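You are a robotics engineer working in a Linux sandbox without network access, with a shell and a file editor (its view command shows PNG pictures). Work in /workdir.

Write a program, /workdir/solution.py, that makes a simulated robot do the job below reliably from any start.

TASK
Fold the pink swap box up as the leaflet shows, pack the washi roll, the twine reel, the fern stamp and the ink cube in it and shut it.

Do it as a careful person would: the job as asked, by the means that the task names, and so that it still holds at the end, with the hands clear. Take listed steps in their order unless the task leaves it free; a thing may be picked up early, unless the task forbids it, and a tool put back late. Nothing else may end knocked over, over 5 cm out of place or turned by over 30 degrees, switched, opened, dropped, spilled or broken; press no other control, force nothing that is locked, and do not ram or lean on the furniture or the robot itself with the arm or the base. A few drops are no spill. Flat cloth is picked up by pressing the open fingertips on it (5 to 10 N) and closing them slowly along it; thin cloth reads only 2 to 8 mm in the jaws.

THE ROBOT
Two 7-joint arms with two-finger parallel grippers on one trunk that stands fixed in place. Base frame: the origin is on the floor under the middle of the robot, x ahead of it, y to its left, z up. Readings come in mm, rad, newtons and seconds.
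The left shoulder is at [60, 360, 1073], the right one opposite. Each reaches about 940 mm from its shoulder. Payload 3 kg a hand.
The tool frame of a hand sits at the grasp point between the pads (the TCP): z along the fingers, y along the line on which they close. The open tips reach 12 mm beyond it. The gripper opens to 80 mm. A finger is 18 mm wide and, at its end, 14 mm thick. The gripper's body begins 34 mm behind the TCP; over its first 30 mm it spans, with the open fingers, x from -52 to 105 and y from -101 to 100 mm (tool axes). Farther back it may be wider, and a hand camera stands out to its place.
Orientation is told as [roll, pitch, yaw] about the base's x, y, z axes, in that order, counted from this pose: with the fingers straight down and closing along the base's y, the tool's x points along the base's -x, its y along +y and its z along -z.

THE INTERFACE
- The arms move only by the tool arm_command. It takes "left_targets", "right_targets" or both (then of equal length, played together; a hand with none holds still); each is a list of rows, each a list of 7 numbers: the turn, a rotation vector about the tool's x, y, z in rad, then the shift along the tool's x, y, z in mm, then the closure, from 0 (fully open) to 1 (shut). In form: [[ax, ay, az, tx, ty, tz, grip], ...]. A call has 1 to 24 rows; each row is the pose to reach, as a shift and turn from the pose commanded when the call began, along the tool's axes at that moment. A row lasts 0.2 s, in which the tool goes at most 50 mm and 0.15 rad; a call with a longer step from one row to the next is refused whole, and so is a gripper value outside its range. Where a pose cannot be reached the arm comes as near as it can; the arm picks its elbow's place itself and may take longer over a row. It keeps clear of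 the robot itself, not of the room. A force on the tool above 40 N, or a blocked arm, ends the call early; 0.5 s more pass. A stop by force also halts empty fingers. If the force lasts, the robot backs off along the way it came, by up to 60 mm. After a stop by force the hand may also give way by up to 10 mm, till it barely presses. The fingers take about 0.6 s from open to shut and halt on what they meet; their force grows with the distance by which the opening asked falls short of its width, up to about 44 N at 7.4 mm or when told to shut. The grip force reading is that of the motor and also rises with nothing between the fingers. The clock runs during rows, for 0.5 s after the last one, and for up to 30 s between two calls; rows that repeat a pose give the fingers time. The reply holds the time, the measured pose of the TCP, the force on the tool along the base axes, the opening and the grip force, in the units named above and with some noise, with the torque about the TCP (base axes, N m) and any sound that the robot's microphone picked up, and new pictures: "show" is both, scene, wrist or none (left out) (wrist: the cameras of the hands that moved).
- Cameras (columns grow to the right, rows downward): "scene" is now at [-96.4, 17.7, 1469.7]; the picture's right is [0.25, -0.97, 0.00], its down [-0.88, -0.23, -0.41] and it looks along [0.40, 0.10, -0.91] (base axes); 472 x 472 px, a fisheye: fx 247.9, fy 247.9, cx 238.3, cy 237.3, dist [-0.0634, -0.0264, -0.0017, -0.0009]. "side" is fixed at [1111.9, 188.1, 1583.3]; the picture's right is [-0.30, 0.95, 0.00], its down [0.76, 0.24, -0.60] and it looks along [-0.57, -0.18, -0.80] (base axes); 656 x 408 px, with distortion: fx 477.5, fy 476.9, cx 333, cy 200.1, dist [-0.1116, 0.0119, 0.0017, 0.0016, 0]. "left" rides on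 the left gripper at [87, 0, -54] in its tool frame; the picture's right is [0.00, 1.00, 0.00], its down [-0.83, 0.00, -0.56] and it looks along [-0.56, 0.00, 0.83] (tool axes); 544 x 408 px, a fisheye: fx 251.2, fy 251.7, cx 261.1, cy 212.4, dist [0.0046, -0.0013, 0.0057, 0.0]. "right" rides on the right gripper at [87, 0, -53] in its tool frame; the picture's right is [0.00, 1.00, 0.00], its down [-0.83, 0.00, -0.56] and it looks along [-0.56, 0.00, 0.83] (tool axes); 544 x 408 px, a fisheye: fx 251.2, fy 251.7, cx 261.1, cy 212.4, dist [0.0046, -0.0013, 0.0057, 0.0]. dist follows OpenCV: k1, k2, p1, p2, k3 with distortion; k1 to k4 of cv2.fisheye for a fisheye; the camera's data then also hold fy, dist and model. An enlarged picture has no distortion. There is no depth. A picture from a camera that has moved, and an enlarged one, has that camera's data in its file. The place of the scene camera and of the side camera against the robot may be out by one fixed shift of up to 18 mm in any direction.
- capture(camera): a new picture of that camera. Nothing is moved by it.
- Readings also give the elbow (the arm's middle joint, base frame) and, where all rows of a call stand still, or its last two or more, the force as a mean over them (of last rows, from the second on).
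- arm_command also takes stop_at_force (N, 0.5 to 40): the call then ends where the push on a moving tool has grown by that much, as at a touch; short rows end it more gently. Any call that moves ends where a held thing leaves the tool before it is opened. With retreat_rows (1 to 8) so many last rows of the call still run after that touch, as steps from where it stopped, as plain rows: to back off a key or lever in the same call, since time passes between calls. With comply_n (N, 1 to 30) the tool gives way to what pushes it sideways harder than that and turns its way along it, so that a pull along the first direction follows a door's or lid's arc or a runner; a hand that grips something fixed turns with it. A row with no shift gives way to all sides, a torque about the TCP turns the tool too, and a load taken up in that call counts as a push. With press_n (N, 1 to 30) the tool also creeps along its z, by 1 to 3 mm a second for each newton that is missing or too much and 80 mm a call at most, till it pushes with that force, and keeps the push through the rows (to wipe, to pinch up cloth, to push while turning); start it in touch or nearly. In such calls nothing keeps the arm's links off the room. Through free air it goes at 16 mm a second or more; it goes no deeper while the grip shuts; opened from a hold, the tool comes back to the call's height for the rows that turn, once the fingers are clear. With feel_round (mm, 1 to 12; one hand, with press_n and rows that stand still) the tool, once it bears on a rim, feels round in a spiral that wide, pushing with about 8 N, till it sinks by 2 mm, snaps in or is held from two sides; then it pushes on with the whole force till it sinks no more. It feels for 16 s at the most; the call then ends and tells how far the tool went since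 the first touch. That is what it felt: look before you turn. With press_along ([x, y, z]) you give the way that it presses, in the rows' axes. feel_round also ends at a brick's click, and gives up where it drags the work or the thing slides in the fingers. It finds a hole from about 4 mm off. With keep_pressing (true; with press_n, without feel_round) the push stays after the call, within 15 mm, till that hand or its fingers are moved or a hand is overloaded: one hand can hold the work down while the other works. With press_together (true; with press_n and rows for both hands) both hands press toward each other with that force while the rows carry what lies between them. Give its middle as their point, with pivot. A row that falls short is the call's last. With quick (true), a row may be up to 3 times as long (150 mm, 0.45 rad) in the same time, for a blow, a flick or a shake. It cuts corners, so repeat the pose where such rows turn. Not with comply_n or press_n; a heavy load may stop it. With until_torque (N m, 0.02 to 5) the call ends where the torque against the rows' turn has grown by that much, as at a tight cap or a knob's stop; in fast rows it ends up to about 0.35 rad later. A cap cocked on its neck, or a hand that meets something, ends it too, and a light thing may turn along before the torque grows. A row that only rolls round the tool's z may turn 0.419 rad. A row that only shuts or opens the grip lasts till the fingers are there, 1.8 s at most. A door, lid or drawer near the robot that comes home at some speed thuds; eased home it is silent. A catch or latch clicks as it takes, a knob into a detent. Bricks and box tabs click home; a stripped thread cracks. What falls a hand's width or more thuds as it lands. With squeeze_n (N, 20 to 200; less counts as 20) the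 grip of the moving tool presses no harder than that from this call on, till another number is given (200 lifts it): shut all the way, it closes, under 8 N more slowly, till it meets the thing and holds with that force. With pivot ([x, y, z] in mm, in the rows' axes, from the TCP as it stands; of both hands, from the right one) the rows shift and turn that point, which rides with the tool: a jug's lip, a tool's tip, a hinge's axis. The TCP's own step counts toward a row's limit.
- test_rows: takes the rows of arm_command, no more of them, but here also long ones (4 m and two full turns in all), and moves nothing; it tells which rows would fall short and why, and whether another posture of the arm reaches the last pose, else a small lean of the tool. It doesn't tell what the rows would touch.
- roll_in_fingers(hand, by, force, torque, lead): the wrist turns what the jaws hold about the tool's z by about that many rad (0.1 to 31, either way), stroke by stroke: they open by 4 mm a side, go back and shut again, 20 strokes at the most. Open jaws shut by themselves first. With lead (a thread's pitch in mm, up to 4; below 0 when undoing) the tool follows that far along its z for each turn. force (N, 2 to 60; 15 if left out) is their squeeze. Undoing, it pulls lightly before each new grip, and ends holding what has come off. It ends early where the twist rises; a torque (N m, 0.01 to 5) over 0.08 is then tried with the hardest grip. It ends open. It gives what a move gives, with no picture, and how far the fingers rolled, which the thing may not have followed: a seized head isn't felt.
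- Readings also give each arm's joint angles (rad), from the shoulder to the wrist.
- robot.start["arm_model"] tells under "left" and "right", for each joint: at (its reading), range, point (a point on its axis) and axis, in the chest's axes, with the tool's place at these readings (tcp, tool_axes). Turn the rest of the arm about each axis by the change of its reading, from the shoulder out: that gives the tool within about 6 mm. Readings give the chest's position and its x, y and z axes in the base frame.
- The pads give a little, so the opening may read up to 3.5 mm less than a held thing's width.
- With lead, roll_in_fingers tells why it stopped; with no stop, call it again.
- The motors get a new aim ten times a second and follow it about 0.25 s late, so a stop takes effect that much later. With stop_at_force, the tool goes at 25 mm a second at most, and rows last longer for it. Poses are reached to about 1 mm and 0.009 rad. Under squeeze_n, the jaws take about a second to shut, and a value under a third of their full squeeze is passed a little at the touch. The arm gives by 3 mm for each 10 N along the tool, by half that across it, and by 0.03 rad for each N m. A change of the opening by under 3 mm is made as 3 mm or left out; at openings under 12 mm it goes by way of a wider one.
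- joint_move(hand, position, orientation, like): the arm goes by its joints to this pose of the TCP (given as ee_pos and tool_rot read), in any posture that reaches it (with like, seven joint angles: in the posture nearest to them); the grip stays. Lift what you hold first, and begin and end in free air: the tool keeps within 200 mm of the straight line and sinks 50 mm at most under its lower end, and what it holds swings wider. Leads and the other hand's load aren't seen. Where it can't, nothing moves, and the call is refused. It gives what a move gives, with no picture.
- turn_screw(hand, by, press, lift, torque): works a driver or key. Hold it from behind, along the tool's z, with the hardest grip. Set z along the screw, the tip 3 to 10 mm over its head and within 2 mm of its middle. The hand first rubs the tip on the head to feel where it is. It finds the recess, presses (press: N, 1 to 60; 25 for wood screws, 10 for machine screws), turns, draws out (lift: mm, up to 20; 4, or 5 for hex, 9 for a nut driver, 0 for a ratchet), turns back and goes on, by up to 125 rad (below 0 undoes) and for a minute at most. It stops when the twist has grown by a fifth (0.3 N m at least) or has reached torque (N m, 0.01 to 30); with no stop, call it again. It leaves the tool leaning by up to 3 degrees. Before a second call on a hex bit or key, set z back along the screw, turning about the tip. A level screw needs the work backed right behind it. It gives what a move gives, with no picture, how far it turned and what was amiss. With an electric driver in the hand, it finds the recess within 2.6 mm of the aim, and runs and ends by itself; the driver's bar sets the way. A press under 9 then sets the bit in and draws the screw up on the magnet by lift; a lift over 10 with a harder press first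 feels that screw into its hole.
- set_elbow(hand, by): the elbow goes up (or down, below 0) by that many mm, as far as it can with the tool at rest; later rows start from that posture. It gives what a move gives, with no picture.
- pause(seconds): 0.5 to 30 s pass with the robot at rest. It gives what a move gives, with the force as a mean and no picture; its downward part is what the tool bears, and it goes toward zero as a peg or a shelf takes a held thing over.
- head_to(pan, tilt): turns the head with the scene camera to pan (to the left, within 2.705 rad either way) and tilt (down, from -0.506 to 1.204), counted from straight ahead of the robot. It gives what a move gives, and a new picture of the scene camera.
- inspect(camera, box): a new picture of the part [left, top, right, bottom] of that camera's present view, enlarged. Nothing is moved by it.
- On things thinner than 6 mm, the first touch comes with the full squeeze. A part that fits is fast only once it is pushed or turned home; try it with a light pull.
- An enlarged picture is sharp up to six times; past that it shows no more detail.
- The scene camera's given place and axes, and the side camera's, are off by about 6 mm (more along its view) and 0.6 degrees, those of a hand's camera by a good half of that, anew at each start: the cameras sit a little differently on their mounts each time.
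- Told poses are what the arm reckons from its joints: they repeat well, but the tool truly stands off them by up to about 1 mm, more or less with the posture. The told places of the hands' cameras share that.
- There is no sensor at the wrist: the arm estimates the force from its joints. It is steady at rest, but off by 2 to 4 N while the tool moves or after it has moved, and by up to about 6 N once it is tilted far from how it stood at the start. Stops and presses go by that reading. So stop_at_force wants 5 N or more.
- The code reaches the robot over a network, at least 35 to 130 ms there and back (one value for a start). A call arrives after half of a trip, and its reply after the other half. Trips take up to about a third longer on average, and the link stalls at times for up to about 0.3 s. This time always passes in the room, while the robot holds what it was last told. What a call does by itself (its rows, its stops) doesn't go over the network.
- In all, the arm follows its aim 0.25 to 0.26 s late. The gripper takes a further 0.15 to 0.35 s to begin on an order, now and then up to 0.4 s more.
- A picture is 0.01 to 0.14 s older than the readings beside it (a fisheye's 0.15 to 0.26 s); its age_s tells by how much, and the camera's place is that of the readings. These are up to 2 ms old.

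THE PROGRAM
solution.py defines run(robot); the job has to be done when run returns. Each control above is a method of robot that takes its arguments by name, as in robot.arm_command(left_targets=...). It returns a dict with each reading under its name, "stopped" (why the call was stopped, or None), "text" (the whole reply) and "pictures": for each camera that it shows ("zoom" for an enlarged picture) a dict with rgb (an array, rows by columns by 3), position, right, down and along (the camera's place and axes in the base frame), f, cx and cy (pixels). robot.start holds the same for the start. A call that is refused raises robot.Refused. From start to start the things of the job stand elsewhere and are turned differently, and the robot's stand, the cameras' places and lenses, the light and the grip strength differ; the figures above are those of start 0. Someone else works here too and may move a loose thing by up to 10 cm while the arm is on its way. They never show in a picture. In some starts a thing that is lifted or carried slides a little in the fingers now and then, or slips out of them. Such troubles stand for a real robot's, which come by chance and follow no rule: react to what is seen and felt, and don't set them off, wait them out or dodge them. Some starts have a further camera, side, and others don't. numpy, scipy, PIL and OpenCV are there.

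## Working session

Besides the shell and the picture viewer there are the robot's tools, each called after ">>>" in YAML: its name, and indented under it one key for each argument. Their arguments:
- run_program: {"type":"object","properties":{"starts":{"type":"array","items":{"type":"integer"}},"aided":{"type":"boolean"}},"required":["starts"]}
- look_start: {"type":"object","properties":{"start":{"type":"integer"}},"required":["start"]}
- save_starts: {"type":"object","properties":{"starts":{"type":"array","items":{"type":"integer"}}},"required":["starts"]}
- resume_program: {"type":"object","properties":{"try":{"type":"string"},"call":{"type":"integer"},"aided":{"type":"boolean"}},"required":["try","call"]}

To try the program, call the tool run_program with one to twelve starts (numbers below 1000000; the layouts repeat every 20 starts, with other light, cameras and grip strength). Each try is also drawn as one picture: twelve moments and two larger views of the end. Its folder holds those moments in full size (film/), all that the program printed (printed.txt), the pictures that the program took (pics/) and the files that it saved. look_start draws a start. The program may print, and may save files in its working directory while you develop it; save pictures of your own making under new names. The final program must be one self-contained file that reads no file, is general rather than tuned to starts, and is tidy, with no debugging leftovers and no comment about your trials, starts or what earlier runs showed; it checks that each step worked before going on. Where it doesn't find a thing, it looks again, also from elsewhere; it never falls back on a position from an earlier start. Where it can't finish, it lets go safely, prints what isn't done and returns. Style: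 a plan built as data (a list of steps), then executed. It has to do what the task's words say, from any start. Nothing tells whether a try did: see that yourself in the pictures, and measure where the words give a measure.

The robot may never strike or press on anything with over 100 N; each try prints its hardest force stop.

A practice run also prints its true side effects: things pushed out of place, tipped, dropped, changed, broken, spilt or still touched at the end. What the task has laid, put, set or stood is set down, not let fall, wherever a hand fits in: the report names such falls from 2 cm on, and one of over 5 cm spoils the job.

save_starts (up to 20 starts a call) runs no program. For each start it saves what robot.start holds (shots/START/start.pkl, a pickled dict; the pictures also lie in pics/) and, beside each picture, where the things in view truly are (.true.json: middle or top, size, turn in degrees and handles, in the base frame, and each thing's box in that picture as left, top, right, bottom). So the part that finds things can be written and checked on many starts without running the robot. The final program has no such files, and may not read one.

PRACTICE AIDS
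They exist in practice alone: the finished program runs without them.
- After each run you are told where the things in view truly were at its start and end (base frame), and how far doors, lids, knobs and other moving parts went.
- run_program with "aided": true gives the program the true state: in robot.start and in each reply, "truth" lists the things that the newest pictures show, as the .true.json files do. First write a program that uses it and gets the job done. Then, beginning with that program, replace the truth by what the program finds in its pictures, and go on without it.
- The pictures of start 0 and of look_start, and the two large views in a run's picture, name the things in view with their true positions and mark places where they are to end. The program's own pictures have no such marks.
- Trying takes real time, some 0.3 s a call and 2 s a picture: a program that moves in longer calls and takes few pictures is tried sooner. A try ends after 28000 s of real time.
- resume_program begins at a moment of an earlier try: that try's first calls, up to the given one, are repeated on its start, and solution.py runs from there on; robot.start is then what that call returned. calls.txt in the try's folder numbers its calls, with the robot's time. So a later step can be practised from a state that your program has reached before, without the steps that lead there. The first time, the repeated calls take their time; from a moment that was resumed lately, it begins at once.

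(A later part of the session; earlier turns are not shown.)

```bash
cd /workdir; sed -n 1,400p /tmp/src_081/5_job.py
```

```text
# ---------------------------------------------------------------------------------------------- the job

CRUISE = 150                                # fingertips this high over the table clear the open box
SHORTEST_REACH = 480                        # nearer than this the left wrist cannot turn to the box


class Station(NamedTuple):
    """Where the box's middle should stand for a part of the work."""
    x: float                                # what suits the arms best
    y: float
    depth: tuple                            # least and greatest distance from the table's edge
    room: float                             # least distance from the tray


STATIONS = {
    'blank': Station(0, 170, (40, 40), 205),
    'ears': Station(SHORTEST_REACH, 170, (40, 122), 205),
    'lid': Station(0, 60, (42, 42), 105),
    'wing': Station(520, 60, (42, 82), 98),
    'goods': Station(520, 60, (82, 130), 98),
    'shutting': Station(520, 148, (82, 130), 170),
}


class Job:
    """What is known of the scene, and moves that are given in the box frame."""

    def __init__(self, robot):
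        self.arms = Arms(robot)
        self.sight = Sight(robot, self.arms)
        self.attempt = 0
        self.untouched = False              # whether the hands have left the box alone since the last look
        self.holder = 'left'                # the hand that last pinned the card
        self.seated = False                 # whether the rolled wall has been pressed down firmly
        self.placed = set()                 # the goods that have been set down in the box

    @property
    def angle(self):
        return self.sight.angles

    def pose(self, point, axes, by=TIP, width=None, place=None):
        """The pose that puts the tool's point `by` at a point of the box frame."""
        x, y, yaw = self.sight.place if place is None else place
        frame = turn(z=yaw)
        return Pose(vec(x, y, self.sight.table) + frame @ (vec(*point) - axes @ by), frame @ axes, width)

    def go(self, hand, point, axes, by=TIP, width=None, **options):
        return self.arms.go(hand, self.pose(point, axes, by, width), **options)

    def fly(self, hand, point, axes, by=TIP, width=None, height=CRUISE):
        self.arms.fly(hand, self.pose(point, axes, by, width), self.sight.table + height)

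    def rise(self, hand, height=CRUISE):
        self.arms.rise(hand, self.sight.table + height)

    def before_touching(self):
        if self.untouched:
            self.sight.check_box_stayed()
        self.untouched = False

    def press(self, hand, point, axes, newtons, width, by=TIP, keep=True, doubt=6):
        """Comes down on the card at a point, whose height is known within doubt, and pins it there."""
        point = vec(*point)
        self.fly(hand, point + 55 * UP, axes, by, width)
        self.before_touching()
        self.go(hand, point + doubt * UP, axes, by, step=15)
        self.go(hand, point - doubt * UP, axes, by, step=2, stop_at_force=6)
        self.arms.bear(hand, newtons, keep)
        self.holder = hand
        off = self.arms.measured(hand).position[2] - self.pose(point, axes, by).position[2]
        if abs(off) > doubt or self.arms.force(hand)[2] < newtons / 3:
            raise Trouble('the card is not where the hand was to hold it')

    def pin_end(self, hand, newtons):
        """Pins the wall that still lies flat at this hand's end of the floor, leaning away from the other hand."""
        sy = 1 if hand == 'left' else -1
        self.press(hand, (12, 103 * sy, 6), attitude(-90 * sy, 0, 25 * sy), newtons, 60)

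    def stand_back(self, height=CRUISE + 10):
        """Takes the hands to where their cameras see the whole box, one from each end."""
        inward = max(0.0, SHORTEST_REACH - self.sight.place[0])
        posts = {'left': self.pose((inward, 240, height), attitude(-90), width=FULL_OPENING),
                 'right': self.pose((0, -180, height), attitude(90), width=FULL_OPENING)}
        for hand in HANDS:
            self.rise(hand)
        for hand in sorted(HANDS, key=lambda h: np.linalg.norm(self.arms.aim[h].position - posts[OTHER[h]].position)):
            self.arms.fly(hand, posts[hand], self.sight.table + CRUISE)
        for hand in HANDS:
            self.arms.swing_elbow(hand)

    def look(self, loose, expected):
        """Finds the box anew, and the angles of the creases that may have moved."""
        for height in (CRUISE + 10, CRUISE + 60, CRUISE + 110):
            try:
                self.stand_back(height)
            except Trouble as trouble:
                print(f'Trouble in standing back: {trouble}')
                self.let_go()
                continue
            if self.sight.find_box(loose, expected):
                self.untouched = True
                return
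        raise Trouble('the box is not to be seen')

    def let_go(self):
        """Sets down what is carried and frees both hands, the one that pins the card last."""
        for hand in (OTHER[self.holder], self.holder):
            try:
                self.arms.settle(hand)
                if hand == 'right' and self.arms.carrying:
                    self.arms.carrying = False
                    above = self.arms.aim[hand].tip[2] - self.sight.table
                    self.arms.go(hand, self.arms.aim[hand].raised(3 - above), stop_at_force=6)
                if 4 < self.arms.opening(hand) < 50:
                    self.arms.jaws(hand, self.arms.opening(hand) + 10, squeeze_n=200)
                self.rise(hand)
            except Trouble as trouble:
                print(f'The {hand} hand could not rise: {trouble}')
                self.arms.swing_elbow(hand, slack=np.inf)

    def station(self, name):
        """Where on the table the box has to stand for a part of the work, as x, y and yaw."""
        station = STATIONS[name]
        y = max(station.y, self.sight.tray_end + station.room)
        edge = self.sight.edge_at(y)
        return vec(np.clip(station.x, edge + station.depth[0], edge + station.depth[1]), y, self.sight.edge_yaw)

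    def knows_table(self):
        return self.sight.edge_point is not None

    def knows_goods(self):
        return self.sight.tray_end is not None

    def stands_at(self, name, slack=1.0):
        """Whether the box is near enough to a station; slack widens what is allowed."""
        return bool(np.all(abs(self.sight.place - self.station(name)) < slack * vec(5, 14, 2.5)))

    def within_reach(self, name):
        return self.sight.place[0] > min(self.station(name)[0], SHORTEST_REACH) - 15 and self.stands_at(name, 4)

    def strip_depth(self):
        """How far from the table's edge the middle of the front strip's end lies."""
        x, y, _ = self.pose((0, -170, 0), FINGERS_DOWN).position
        return x - self.sight.edge_at(y)

    def overhangs(self, name):
        return self.angle['front wall'] > 20 or 28 < self.strip_depth() < 49 and self.stands_at(name, 2)

    def strip_is_creased(self):
        return self.angle['wall top'] + self.angle['inner wall'] > 28

    def wall_is_rolled(self):
        return self.arms.clicks > 0 or 78 < self.angle['front wall'] < 105

    def tabs_are_home(self):
        return self.seated and self.arms.clicks > 0

    def back_is_creased(self):
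        return self.angle['back wall'] + self.angle['lid'] > 6

    def lid_is_level(self):
        return self.angle['back wall'] + self.angle['lid'] > 176

    def holds(self, item):
        off = self.sight.in_box_frame(self.sight.spots[item.name].foot) - item.slot
        return item.name in self.placed and bool(np.linalg.norm(off) < 9)


def survey(job):
    """Finds the blank and the table, trues the cameras on the blank and feels the table's height."""
    sight, arms = job.sight, job.arms
    sight.spot_blank()
    middle = vec(np.clip(sight.place[0], 520, 590), np.clip(sight.place[1], 60, 170), 0)
    views = []
    for hand, point, axes in (('right', (-60, -300, 200), attitude(45)),
                              ('left', (0, 60, 200), attitude(0)),
                              ('left', (60, 80, 200), attitude(180)),
                              ('left', (30, 240, 180), attitude(-90)),
                              ('right', (0, -100, 200), attitude(0)),
                              ('right', (0, -60, 200), attitude(180, -15, 0)),
                              ('right', (30, -180, 180), attitude(90))):
        arms.fly(hand, job.pose(point, axes, width=FULL_OPENING, place=middle), sight.table + 180)
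        views.append(sight.view(hand))
    views.append(sight.view('scene'))
    sight.calibrate(views)
    job.untouched = True
    job.fly('right', (0, -260, CRUISE), attitude(90))
    job.press('left', (10, 20, CARD), attitude(0), 10, FULL_OPENING, keep=False, doubt=25)
    sight.table = arms.measured('left').tip[2] - CARD - 0.3
    sight.calibrate(views, table_is_felt=True)
    sight.edge_point, sight.edge_yaw = find_edge(views[:-1], sight.table, sight.place)
    job.stand_back()


def search_for(job, items):
    """Looks down on the table from one place after another until all these goods have been seen."""
    sight, missing = job.sight, {item.name for item in items}
    places = [sight.spots[name].foot[:2] for name in missing if name in sight.spots][:1]
    places += [(sight.edge_at(y) + depth, y) for y, depth in
               ((-170, 120), (-40, 120), (-300, 120), (80, 100), (-170, 190), (-420, 120))]
    for least, (x, y) in product((GOOD_MATCH, FAIR_MATCH), places):
        job.arms.fly('right', Pose(vec(x, y - 20, sight.table + 170), attitude(90), FULL_OPENING),
                     sight.table + CRUISE)
        wanted = [item for item in items if item.name in missing]
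        missing -= sight.find_goods(sight.view('right'), wanted, (x, y), 128, least)
        if not missing:
            return
    raise Trouble('not to be seen: ' + ', '.join(sorted(missing)))


def find_tray(job):
    """Finds the goods; their square tells how far the tray reaches toward the box."""
    search_for(job, ITEMS)
    y = np.array([spot.foot[1] for spot in job.sight.spots.values()])
    job.sight.tray_end = y.mean() + np.clip((y.max() - y.mean()) / GOODS_HALF, 1, 1.42) * TRAY_HALF


def drag_blank(job, station):
    """Slides the blank under the open fingertips of both hands, or of the left where the right is too far."""
    arms, before = job.arms, job.sight.place.copy()
    way = job.station(station) - before
    if way[0] < -60:
        way[0] += 15                        # a long way toward the table's edge ends short of it
    way *= 1.12                             # the card lags behind the fingers
    holds = {'left': ((10, 150, CARD), attitude(0), FULL_OPENING), 'right': ((12, -102, CARD), attitude(90), 60)}
    if not all(reaches('right', job.pose(*holds['right'][:2], place=place)) for place in (before, before + way)):
        holds, way[2] = {'left': ((10, 20, CARD), attitude(0), FULL_OPENING)}, 0
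    for hand, (point, axes, width) in holds.items():
        job.press(hand, point, axes, 10, width, keep=False)
    shares = np.linspace(0, 1, 5)[1:]
    arms.move({hand: [arms.aim[hand].turned(turn(z=way[2] * share), vec(*before[:2], 0)).shifted(*way[:2] * share)
                      for share in shares] for hand in holds}, step=6, swing=1.7)
    job.sight.shift_box(before + way / 1.12)


def grip_front_wall(job):
    job.fly('right', (0, FRONT_MIDDLE, 70), attitude(180), width=30)
    job.before_touching()
    if not job.go('right', (0, FRONT_MIDDLE, 24), attitude(180), stop_at_force=10):
        raise Trouble('the fingers did not pass the front wall')
    job.arms.jaws('right', 0, squeeze_n=30)
    if not 6 < job.arms.opening('right') < 14:
        raise Trouble('the front wall is not in the jaws')


def free_front_wall(job):
    job.seated = False                      # handling lifts the inner wall a little
    job.arms.jaws('right', 28, squeeze_n=200)
    job.rise('right')


def move_box(job, station):
    """Slides the box by its front wall."""
    goal = job.station(station)
    grip_front_wall(job)
    job.arms.go('right', job.pose((0, FRONT_MIDDLE, 24), attitude(180), place=goal), step=15, swing=3, dwell=1)
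    job.sight.shift_box(goal)
    free_front_wall(job)


def against(hinge, outward, angle, reach, axes):
    """Where the shut fingers' tip stands while they bear on a flap's outside, reach from its crease."""
    outward = vec(*outward, 0)
    normal = outward * sin(angle) - UP * cos(angle)
    inward = -normal @ axes
    corner = np.tanh(inward / 0.1) * (FINGER_WIDTH / 2 - 1, FINGER_THICKNESS - 1, 0) - UP + inward
    along = np.cross(outward, UP)
    offset = axes @ corner
    offset -= offset @ along * along
    return vec(*hinge) + reach * (outward * cos(angle) + UP * sin(angle)) + normal * CARD / 2 - offset


class Flap(NamedTuple):
    """A flat flap that one hand folds over with its shut fingers while the other pins the card."""
    hand: str
    hinge: tuple                            # the point of the crease where the fingers work
    outward: tuple
    width: float
    attitudes: tuple                        # of the hand, at the start and with the flap laid over
    fold_to: float                          # past its goal, since card springs back
    seconds: float
    holder: tuple                           # point, attitude and opening of the other hand
    rock: float = 0.0                       # tilt over the table's edge that lifts it; 0 where it overhangs


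LID_HOLDER = ((-23, 193, 7), (42, -22.3, -20.1), 76)
FLAPS = {
    'far side': Flap('left', (FLOOR_X, 62), (1, 0), SIDE_WIDTH, ((0, 25, 0), (0, 25, 0)), 156, 12,
                     ((-25, -56, 6), (90, 0, -20), 76), rock=10),
    'near side': Flap('right', (-FLOOR_X, -56), (-1, 0), SIDE_WIDTH, ((180, -30, 0), (180, -30, 0)), 156, 12,
                      ((30, 37, 5), (-180, 18, 0), 68)),
    'far wing': Flap('left', (LID_X, 235), (1, 0), WING_WIDTH, ((-14, 25, 10), (-14, 25, 10)), 112, 0.5,
                     LID_HOLDER, rock=10),
    'tuck': Flap('left', (43, 268), (0, 1), TUCK_WIDTH, ((-100, 0, 23), (-100, 0, 23)), 172, 12,
                 LID_HOLDER, rock=13),
    'near wing': Flap('right', (-LID_X, 184), (-1, 0), WING_WIDTH, ((153, -28, -8), (152, -44, -8)), 117, 0.5,
                      ((16, 195, 6), (-158, 22.3, 9), 76)),
}


def fold_flap(job, name):
    """Gets the fingers under a flap, folds it past its goal and holds it there for a while."""
    flap, arms = FLAPS[name], job.arms
    hand, holder = flap.hand, OTHER[flap.hand]
    hinge, outward, start = (*flap.hinge, CARD / 2), vec(*flap.outward, 0), attitude(*flap.attitudes[0])

    def on_flap(angle):
        first, last = np.array(flap.attitudes)
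        axes = attitude(*first + (last - first) * np.interp(angle, (60, 150), (0, 1)))
        reach = flap.width * np.interp(angle, (0, 60, 130), (0.86, 0.79, 0.74))
        return job.pose(against(hinge, flap.outward, angle, reach, axes), axes)

    under = against(hinge, flap.outward, 0, flap.width - 5, start)
    lowest = abs(start[2, :2]) @ (FINGER_WIDTH / 2, FINGER_THICKNESS)
    under[2] = lowest + 1.5 if flap.rock else under[2] - 16
    outside = under + 17 * outward
    point, lean, width = flap.holder
    aside = (*outside[:2], CRUISE), start   # where the hand waits, clear of the other arm
    if hand == 'right':
        aside = (outside[0] - 20, -130, 90), attitude(flap.attitudes[0][0], -10, 0)
    job.fly(hand, *aside, width=0)
    job.press(holder, point, attitude(*lean), 10 if flap.rock else 22, width, keep=not flap.rock)
    job.go(hand, outside + 45 * UP, start)
    job.go(hand, outside, start, step=20)
    if flap.rock:
        level, y = arms.aim[holder], arms.aim[holder].position[1]
        tilt = turn(*turn(z=job.sight.edge_yaw) @ (0, -flap.rock, 0))
        arms.go(holder, level.turned(tilt, vec(job.sight.edge_at(y), y, job.sight.table)), swing=2.3, dwell=2)
    job.go(hand, under, start, step=10)
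    if flap.rock:
        arms.go(holder, level, swing=1.7, dwell=2)
        arms.bear(holder, 22)
    top = flap.fold_to + 6 * job.attempt
    arms.go(hand, *map(on_flap, span(30 if flap.rock else 0, top, 10)), step=6, dwell=2)
    arms.pause(flap.seconds + 5 * job.attempt)
    arms.go(hand, *map(on_flap, span(top, 0.35 * top, 20)), step=15)
    job.go(hand, outside + 45 * UP, start, step=20)
    job.go(hand, *aside)


def fold_ears(job, end):
    """Swings the two ears of one end inward with the inside of an open finger."""
    sy, hand = (-1, 'right') if end == 'front' else (1, 'left')
    width, axes = 40, attitude(-90 * sy)

    def on_ear(sx, angle):
        reach = np.interp(angle, (0, 60, 90, 90.1, 150), (43, 39, 43, 30, 32))
        x, y = vec(80, EAR_Y) + reach * vec(-sin(angle), cos(angle)) + CARD / 2 * vec(cos(angle), sin(angle))
        pad = x - (FINGER_THICKNESS if angle > 90 else 0)
        return vec(sx * (pad - width / 2), sy * (y + FINGER_WIDTH / 2), 6)

    job.pin_end(OTHER[hand], 20)
    for side, sx in (('far', 1), ('near', -1)):
        if job.angle[f'{side} {end} ear'] > 76:
            continue
        start = on_ear(sx, min(job.angle[f'{side} {end} ear'], 0)) + (sx * 14, 0, 0)
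        job.fly(hand, start + 60 * UP, axes, width=width, height=66)
        job.go(hand, start, axes, step=25)
        angles = (*span(0, 120, 15), 130, 140 + 4 * job.attempt)
        job.arms.go(hand, *(job.pose(on_ear(sx, a), axes) for a in angles), step=8, dwell=1)
        job.arms.pause(6 + 5 * job.attempt)
        job.arms.go(hand, *(job.pose(on_ear(sx, a), axes) for a in (130, 110, 95, 80)))
        job.rise(hand, 66)


def square_sides(job):
    """Nudges the sides upright again after their ears have pulled them outward."""
    width, axes = 50, attitude(-90)
    job.pin_end('right', 15)
    for sx in (-1, 1):
        away, home = sx * (98 - width / 2), sx * (FLOOR_X + 0.4 - job.attempt * 2 - width / 2)
        job.fly('left', (away, 45, 22), axes, width=width, height=66)
        job.go('left', (home, 45, 22), axes, step=6, dwell=2)
        job.go('left', (away - sx * 8, 45, 22), axes, step=6)


def on_strip(roll, reach, wall=90.0):
    """The y and z of a point on the outside of the inner wall, and its normal, while it is rolled over."""
    lean = wall - 90
    top = vec(-FLOOR_Y - 43 * cos(wall), CARD / 2 + 43 * sin(wall))
    normal = vec(-cos(lean + roll), sin(lean + roll))
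    point = (top + WALL_TOP * vec(sin(lean + roll / 2), cos(lean + roll / 2))
             + reach * vec(sin(lean + roll), cos(lean + roll)))
    return point + normal * CARD / 2, normal


def raise_front_wall(job):
    """Lifts the front strip from beyond the table's edge, stands it up and creases its top inward."""
    axes, corner, arms = attitude(90, 0, -25), (-7, 0, 11), job.arms
    flat = job.angle['front wall'] < 20
    x = -job.strip_depth() - 22 if flat else -35

    def lifting(angle):
        edge = vec(-FLOOR_Y - 90 * cos(angle), CARD / 2 + 90 * sin(angle)) + 12 * vec(sin(25), -cos(25))
        return job.pose((np.interp(angle, (40, 75), (x, -35)), *edge), axes, corner)

    def rolling(roll, reach, wall=90):
        return job.pose((-35, *on_strip(roll, reach, wall)[0]), axes, corner)

    arms.swing_elbow('right', -0.35)        # keeps the forearm out of line with the leaning hand
```

```bash
cd /workdir; sed -n 400,760p /tmp/src_081/5_job.py
```

```text
    arms.swing_elbow('right', -0.35)        # keeps the forearm out of line with the leaning hand
    job.fly('right', (x, -186, 60), axes, corner, width=0)
    job.press('left', (20, 44, 6), attitude(-90, 0, 22), 20, 60)
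    if flat:
        job.go('right', (x, -184, -15), axes, corner, step=25)
        job.go('right', (x, -167, -15), axes, corner, step=10)
    arms.go('right', *map(lifting, span(0 if flat else 20, 60, 10)), rolling(0, 36, 75), rolling(0, 36), step=8)
    arms.go('right', *(rolling(r, np.interp(r, (30, 60, 90), (38, 34, 28))) for r in span(15, 90, 15)), step=6)
    arms.pause(5)
    arms.go('right', rolling(60, 34), job.pose((-35, -80, 85), axes, corner),
            job.pose((-35, -130, 100), axes, corner), step=10)


CURLED = {'front wall': 52, 'wall top': 54, 'inner wall': 60}       # the strip, rolled once and let go
LOCKED = {'front wall': 89, 'wall top': 87, 'inner wall': 92}
CLOSED_UP = 10.8                            # the rolled wall is thinner than this when its tabs are over the slots


def lock_front_wall(job):
    """Rolls the inner wall down between the jaws and pushes its tabs into their slots."""
    arms, outside = job.arms, -FLOOR_Y - CARD / 2

    def rolling(roll, outer, lean, reach=28, wall=90):
        """The inner finger leads the strip; the outer one stands at y = outer."""
        point, normal = on_strip(roll, reach, wall)
        closing = vec(cos(lean), -sin(lean))
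        if normal @ closing < 0:
            point = point - 12 * closing
        width = (point[0] - outer) / cos(lean)
        return job.pose((0, *point), attitude(180, 0, lean), (0, -width / 2, 12), width)

    stages = [(50, -175, -20, 30, 40), (55, -145, -20, 30, 60), (65, -120, -20, 30, 80), (75, -104, -20, 30, 88),
              (85, -84, -20), (90, outside, -20), (105, outside, -18), (120, outside, -15),
              (135, outside, -10, 31), (150, outside, -5, 34)]
    poses = [rolling(*stage) for stage in stages]
    if job.angle['wall top'] + job.angle['inner wall'] > 75:        # curled so far that the outer finger goes first
        poses[:6] = [job.pose((0, y, 20), attitude(180, 0, -30), (0, FULL_OPENING / 2, 12), FULL_OPENING)
                     for y in (-135, outside)]
    job.fly('right', (0, -160, 100), attitude(180, 0, -20), width=poses[0].width)
    job.pin_end('left', 15)
    arms.go('right', poses[0], step=10)
    for pair in zip(poses[::2], poses[1::2]):
        arms.go('right', *pair, step=4, swing=2.9, dwell=2)
    job.angle.update(CURLED)
    for width, z in ((21, 20), (18, 20.5), (15, 21), (12, 22), (8, 22)):
        job.go('right', (0, outside + max(width, 9) / 2, z), attitude(180), width=width, step=2, dwell=3)
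    if push_tabs_in(job):
        job.angle.update(LOCKED)
    arms.jaws('right', 40)
    job.rise('right', 70)
    job.go('right', (-20, -170, 100), attitude(150))


def push_tabs_in(job):
    """Works the gripped wall up and down until it closes up over its slots. Returns whether it has."""
    arms, clicks = job.arms, job.arms.clicks
    for _ in range(4):
        for z in (24, 26, 27):
            if arms.opening('right') > CLOSED_UP:
                job.go('right', (0, FRONT_MIDDLE, z), attitude(180), step=2, dwell=3)
        for z in span(19, 1, 2):
            job.go('right', (0, FRONT_MIDDLE, z), attitude(180), step=2, dwell=2)
            if arms.clicks >= clicks + 2 or arms.force('right')[2] > 28:
                break
        if arms.opening('right') < CLOSED_UP:
            arms.go('right', arms.measured('right'), step=3)
            return True
        job.go('right', (0, FRONT_MIDDLE, 21), attitude(180), step=3, dwell=2)
    return False


def seat_front_wall(job):
    """Presses on the top of the rolled wall until it is level and both tabs have clicked home."""
    arms, y, axes = job.arms, FRONT_MIDDLE + 8, attitude(180, 0, 9)     # tilted to bear on the inner edge
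    if job.attempt and not arms.clicks:     # the tabs stand beside their slots
        job.pin_end('left', 15)
        grip_front_wall(job)
        push_tabs_in(job)
        free_front_wall(job)
    job.fly('right', (0, y, RIM + 20), axes, width=0)
    job.before_touching()
    job.go('right', (0, y, RIM + 4), axes, step=10, dwell=1)
    for z in span(RIM - 3, RIM - 19, 2):
        job.go('right', (0, y, z), axes, step=2, dwell=2)
        if arms.measured('right').tip[2] < job.sight.table + RIM - 6:
            raise Trouble('the fingers slid off the front wall')
        if arms.force('right')[2] > (23 if arms.clicks >= 2 else 31):
            job.seated = True
            job.angle.update(LOCKED)
            break
    job.go('right', (0, y, RIM + 20), axes, step=10, dwell=1)


def behind_lid(job, back, lid, reach, x=0.0, by=TIP):
    """The left hand's pose for pushing on the outside of the lid, with back wall and lid at these angles."""
    axes = attitude(-90, 0, np.interp(back, (0, 45), (25, 40)))
    hinge = (x, FLOOR_Y + WALL * cos(back), CARD / 2 + WALL * sin(back))
    return job.pose(against(hinge, (0, 1), back + lid, reach, axes), axes, by)


def raise_back_wall(job):
    """Stands the back wall up by the lid, then lays the lid back so that its flaps can be folded."""
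    arms, start = job.arms, attitude(-90, 0, 25)
    job.fly('left', (0, 330, 60), start, width=0)
    grip_front_wall(job)
    level = arms.aim['right']
    toe = job.pose((0, -FLOOR_Y - 1, 0), start, by=(0, 0, 0)).position
    arms.go('right', level.turned(turn(*turn(z=job.sight.place[2]) @ (8, 0, 0)), toe), swing=1.7, dwell=1)
    job.go('left', (0, 330, 7), start)
    job.go('left', (0, 299, 7), start, step=10)
    arms.go('right', level, swing=1.7, dwell=1)
    rising = [behind_lid(job, a, 0, np.interp(a, (0, 20, 50), (167, 165, 130))) for a in (5, *span(10, 90, 10))]
    rising += [behind_lid(job, 90, a, 130) for a in (10, 18, 25)]
    arms.go('left', *rising, step=14, dwell=2)
    arms.pause(4)
    arms.go('left', *rising[:3:-1], behind_lid(job, 32, 0, 130), job.pose((0, 330, 130), attitude(-90, 0, 40)), step=20)

    def inside(angle):
        point = (0, FLOOR_Y + 150 * cos(angle) - 12 * sin(angle), 6 + 150 * sin(angle))
        return job.pose(point, attitude(-90, 0, np.interp(angle, (0, 50), (10, 0))))

    job.go('left', (0, 310, 225), attitude(-90, 0, 6))
    job.go('left', (0, 150, 225), attitude(-90))
    arms.go('left', *map(inside, (62, 50, 40, 30, 20, 10, 0)), step=14, dwell=2)
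    arms.go('left', *map(inside, (10, 20, 30, 40)), step=20)
    free_front_wall(job)


GRIP_HEIGHT = 10                            # of the fingertips over an item's foot; just clears the tray's rim
HOVER = 58                                  # likewise, while the hand looks at the item
SWEEP = 40                                  # round the middle of a held item, with the fingers
CLEARANCE = 11                              # under a held item, which may slide down a little


def grasp_yaw(job, item):
    """The yaw of the hand, and the play of its jaws, that keep the fingers clearest of the other goods and walls."""
    sight, spot = job.sight, job.sight.spots[item.name]

    def clearance(yaw, play):
        inner = (spot.shape.width + play) / 2
        points = spot.foot[:2] + np.array([(x, side * y) for x in (-9, 0, 9) for side in (-1, 1)
                                           for y in (inner, inner + FINGER_THICKNESS)]) @ turn(z=yaw)[:2, :2].T
        local = abs(sight.in_box_frame(points) - (0, 1))
        gaps = [np.maximum((71 - local).min(axis=1), (local - 83).max(axis=1)).min()]
        gaps += [distance_to(other.shape, other.yaw, points - other.foot[:2]).min()
                 for other in sight.spots.values() if other is not spot]
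        return min(*gaps, play / 2) if spot.foot[2] < sight.table + RIM - GRIP_HEIGHT else play / 2

    period = spot.shape.period or 15
    yaws = wrap(spot.yaw, 90, period) + np.arange(-90, 91, 15)
    options = [(yaw, play) for yaw in yaws if abs(wrap(yaw - spot.yaw, 0, period)) < 1 and 0 <= yaw <= 180
               for play in (16, 10, 6)]
    return max(options, key=lambda option: clearance(*option) - abs(option[0] - 90) / 100)


def hover_over(job, item):
    """Brings the open right hand over an item, and looks until the item is seen right below it."""
    sight = job.sight
    for _ in range(4):
        foot, (yaw, _) = sight.spots[item.name].foot, grasp_yaw(job, item)
        above = Pose(foot + (HOVER + TIP[2]) * UP, attitude(yaw), FULL_OPENING)
        job.arms.fly('right', above, max(job.arms.aim['right'].tip[2], above.tip[2]))
        view = sight.view('right')
        if not sight.find_goods(view, [item], foot, 0) and not sight.find_goods(view, [item], foot, 128):
            search_for(job, [item])
        elif np.linalg.norm((sight.spots[item.name].foot - foot)[:2]) < 8:
            return
    raise Trouble(f'the {item.name} does not stay in its place')


def carry(job, item, goal):
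    """Takes the held item over a pose, no higher than what lies below asks for, so that a slip does little harm."""
    sight = job.sight
    first, last = (vec(*pose.position[:2], pose.yaw) for pose in (job.arms.aim['right'], goal))
    stops = np.linspace(first, last, int(np.linalg.norm((last - first)[:2]) / 20) + 2)
    to_wall = abs((abs(sight.in_box_frame(stops)) - (FLOOR_X, FLOOR_Y)).max(axis=1))
    below = sight.table + np.where(to_wall < SWEEP, RIM, TRAY_RIM)
    for name, other in sight.spots.items():
        if name != item.name:
            near = distance_to(other.shape, other.yaw, stops[:, :2] - other.foot[:2]) < SWEEP
            below[near] = np.maximum(below[near], other.foot[2] + other.shape.height)
    heights = maximum_filter1d(below, 3) + CLEARANCE + GRIP_HEIGHT + TIP[2]
    job.arms.go('right', *(Pose(vec(x, y, z), attitude(yaw)) for (x, y, yaw), z in zip(stops, heights)),
                step=25, dwell=1)
    job.arms.settle('right')


def set_down(job, item, pose):
    """Carries the held item to a pose, lowers it until it stands and lets go of it there."""
    arms = job.arms
    carry(job, item, pose)
    job.before_touching()
    arms.go('right', pose.raised(-6), stop_at_force=6)
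    if arms.measured('right').position[2] > pose.position[2] + 14:
        raise Trouble(f'the {item.name} met something on its way down')
    arms.carrying = False
    arms.jaws('right', arms.opening('right') + 7)
    arms.go('right', pose.raised(HOVER - GRIP_HEIGHT), step=15, squeeze_n=200)


def pick_up(job, item):
    """Closes the jaws on an item that lies below the hand. Returns the hand's pose."""
    arms, spot, (yaw, play) = job.arms, job.sight.spots[item.name], grasp_yaw(job, item)
    hold = Pose(spot.foot + (GRIP_HEIGHT + TIP[2]) * UP, attitude(yaw))
    arms.go('right', hold.raised(HOVER - GRIP_HEIGHT)._replace(width=spot.shape.width + play), dwell=3)
    if not arms.go('right', hold, stop_at_force=8):
        raise Trouble(f'the fingers met something beside the {item.name}')
    arms.jaws('right', 0, squeeze_n=20)
    if not -5 < arms.opening('right') - spot.shape.width < 8:
        raise Trouble(f'the {item.name} is not in the jaws')
    arms.carrying = True
    job.placed.discard(item.name)
    return hold


def pack(job, item):
    """Takes an item from where it stands and sets it down in its corner of the box."""
    arms, sight = job.arms, job.sight
    if job.attempt:
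        sight.fallen.add(item.name)
    hover_over(job, item)
    hold, spot = pick_up(job, item), sight.spots[item.name]
    slot_yaw = wrap(item.slot_yaw, hold.yaw if item.period else 100, 180)
    try:
        set_down(job, item, job.pose((*item.slot, CARD + GRIP_HEIGHT), attitude(slot_yaw)))
    except Trouble as trouble:
        job.untouched = False
        if 'left the tool' in str(trouble):
            sight.spots[item.name] = spot._replace(foot=vec(*arms.measured('right').position[:2], spot.foot[2]))
            sight.fallen.add(item.name)
            arms.carrying = False
            job.let_go()
            search_for(job, [item])
        else:
            set_down(job, item, hold)
        raise
    foot = vec(*arms.measured('right').position[:2], sight.table + FOOT)
    sight.spots[item.name] = spot._replace(foot=foot)
    job.placed.add(item.name)
    arms.jaws('right', FULL_OPENING)
    if not sight.find_goods(sight.view('right'), [item], foot, 0):
        search_for(job, [item])


def on_lid(lid, reach, off):
    """The y and z of a point reach from the lid's crease and off its outside, with the back wall up."""
    return vec(FLOOR_Y - reach * sin(lid) + off * cos(lid), CARD / 2 + WALL + reach * cos(lid) + off * sin(lid))


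RIDGE_X = 19.0                              # where a left finger leads the lid, so that the other meets the far wing


def push_lid_over(job):
    """Pushes the lid up and over from behind with one left finger while the right hand pins the front wall."""
    one_finger, x = (0, -(FULL_OPENING + FINGER_THICKNESS) / 2, 12), RIDGE_X - FINGER_THICKNESS / 2
    back, lid, low = job.angle['back wall'], job.angle['lid'], attitude(-90, 0, 25)
    end = FLOOR_Y + WALL * cos(back) + LID_LENGTH * cos(back + lid)
    lying = back + lid < 35
    if lying:
        job.fly('left', (x, end + 40, 60), low, one_finger, FULL_OPENING)
    job.press('right', (0, FRONT_MIDDLE - 1, RIM), attitude(90, 0, -30), 15, 56, by=(8, 0, 12))
    if lying:
        job.go('left', (x, end + 40, 7), low, one_finger)
        job.go('left', (x, end + 6, 7), low, one_finger, step=10)
    way = [(a, 0, np.interp(a, (5, 50), (139, 130))) for a in (5, *span(10, 90, 10))]
    way += [(90, 10, 130), (90, 20, 132), (90, 30, 134), (90, 38, 136)]
    job.arms.go('left', *(behind_lid(job, *w, x, one_finger) for w in way if w[0] + w[1] > back + lid - 30),
                step=12, dwell=2)


def guide_wings_in(job):
    """Brings the lid over, squeezes both wings inward and lowers them between the sides."""
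    arms, near = job.arms, attitude(33, -30, -10)

    def astride(lid, width, roll=30, lean=5):
        """One left finger holds the lid's ridge down; the other crosses the far wing's front edge."""
        point = on_lid(lid, LID_LENGTH, 0) + (-1, 1.6)
        return job.pose((RIDGE_X, *point), attitude(-93, roll, lean), (0, -width / 2, 12), width)

    def beside(lid, out):
        """The right fingers stand outside the near wing."""
        corner = (*np.sign(near[0, :2]) * (FINGER_WIDTH / 2, FINGER_THICKNESS), 12)
        return job.pose((-out, *on_lid(lid, 122, -17)), near, corner, 0)

    def release(lid):
        arms.move({'left': [astride(lid, 74, 27)], 'right': [beside(lid, 92)]}, step=5, dwell=2)
        job.go('right', (-120, -130, CRUISE), attitude(50, -10, -10))

    def give_up(lid, reason):
        """Lets the lid rise along its arc, so that it does not kick the box away."""
        release(lid)
        arms.go('left', *(astride(a, 74, np.interp(a, (20, 40), (0, 27)), np.interp(a, (0, 40), (30, 5)))
                          for a in span(lid, -10, 5)), step=6)
        job.go('left', (40, 170, 240), attitude(-90, 0, 20), width=FULL_OPENING)
        job.go('left', (40, 270, 200), attitude(-90))
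        raise Trouble(reason)

    push_lid_over(job)
    arms.go('left', astride(41, 80, 0, 38), astride(41, 80, 0, 15), astride(41, 80, 24), step=6, dwell=1)
    job.rise('right', 62)
    job.go('right', (0, -120, 70), attitude(90, 0, -30))
    job.go('right', (-110, -110, 110), attitude(52, -20, -15), width=0)
    arms.go('right', beside(41, 115), dwell=1)
    arms.settle('right')
    arms.go('right', beside(41, 92), dwell=2)
    slack = arms.force('left') - arms.force('right')
    for width, roll, out in ((70, 27, 79), (55.5, 30, 65)):
        arms.move({'left': [astride(41, width, roll)], 'right': [beside(41, out)]}, step=3, dwell=3)
    if job.attempt == 0 and (arms.force('left') - arms.force('right') - slack)[0] < 3:
        give_up(41, 'the box slipped out from between the fingers')
    free = arms.force('left')[2]
    for angles in ((44, 47), (50, 53), (56, 59, 62)):
        arms.move({'left': [astride(a, 55.5) for a in angles], 'right': [beside(a, 65) for a in angles]},
                  step=4, dwell=2)
        if arms.force('left')[2] > free + 9:
            give_up(angles[-1], 'the wings have caught on the sides')
    release(62)
    job.rise('left')


def shut_lid(job):
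    """Lowers the lid with the left hand while the right one leads the tuck in behind the front wall."""
    arms, guide, corner = job.arms, attitude(90, 0, -38), (-FINGER_WIDTH / 2, 0, 12)

    def cupping(lid):
        """One finger stands behind the back wall, the other lies on the lid."""
        behind = vec(FLOOR_Y + CARD / 2 + 0.5, 33)
        points = np.array([on_lid(lid, reach, CARD / 2) for reach in span(30, 100, 0.1)])
        y, z = behind - points[np.argmin(abs(np.linalg.norm(points - behind, axis=1) - FULL_OPENING))]
        return job.pose((0, *behind), attitude(0, 0, np.degrees(np.arctan2(-z, y))),
                        (0, FULL_OPENING / 2, 12), FULL_OPENING)

    def leading(lid):
        reach, slope = np.interp(lid, (68, 80), (18, 8)), 90 + lid + 98
        point = on_lid(lid, LID_LENGTH, 0) + reach * vec(cos(slope), sin(slope))
        return job.pose((0, *point + CARD / 2 * vec(sin(slope), -cos(slope))), guide, corner)

    now = job.angle['lid']
    first = cupping(now - 4)
    behind = turn(z=job.sight.place[2]) @ (0, 12, 0)
    if now < 80:
        job.fly('right', (0, -115, 70), guide, corner, width=0)
    arms.fly('left', first._replace(position=first.position + 2 * behind + 50 * UP), job.sight.table + CRUISE)
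    job.before_touching()
    arms.go('left', first._replace(position=first.position + behind), first, step=8)
    if now < 80:
        now = max(now, 68)
        arms.go('left', cupping(now), step=5, dwell=1)
        job.go('right', (0, -100, 66), guide, corner)
        arms.go('right', leading(now), step=4, dwell=2)
        angles = span(now, 81, 3)[1:]
        arms.move({'left': [cupping(a) for a in angles], 'right': [leading(a) for a in angles]}, step=2, dwell=2)
        arms.go('right', job.pose((0, -100, 75), guide, corner), job.pose((0, -150, 110), guide, corner))
    for lid in (85, 90, 94):
        arms.go('left', cupping(lid), step=3, dwell=2)
        if arms.force('left')[2] > 18:
            break
    last = arms.aim['left']
    arms.go('left', last._replace(position=last.position + behind / 2 + 8 * UP), step=5)
```

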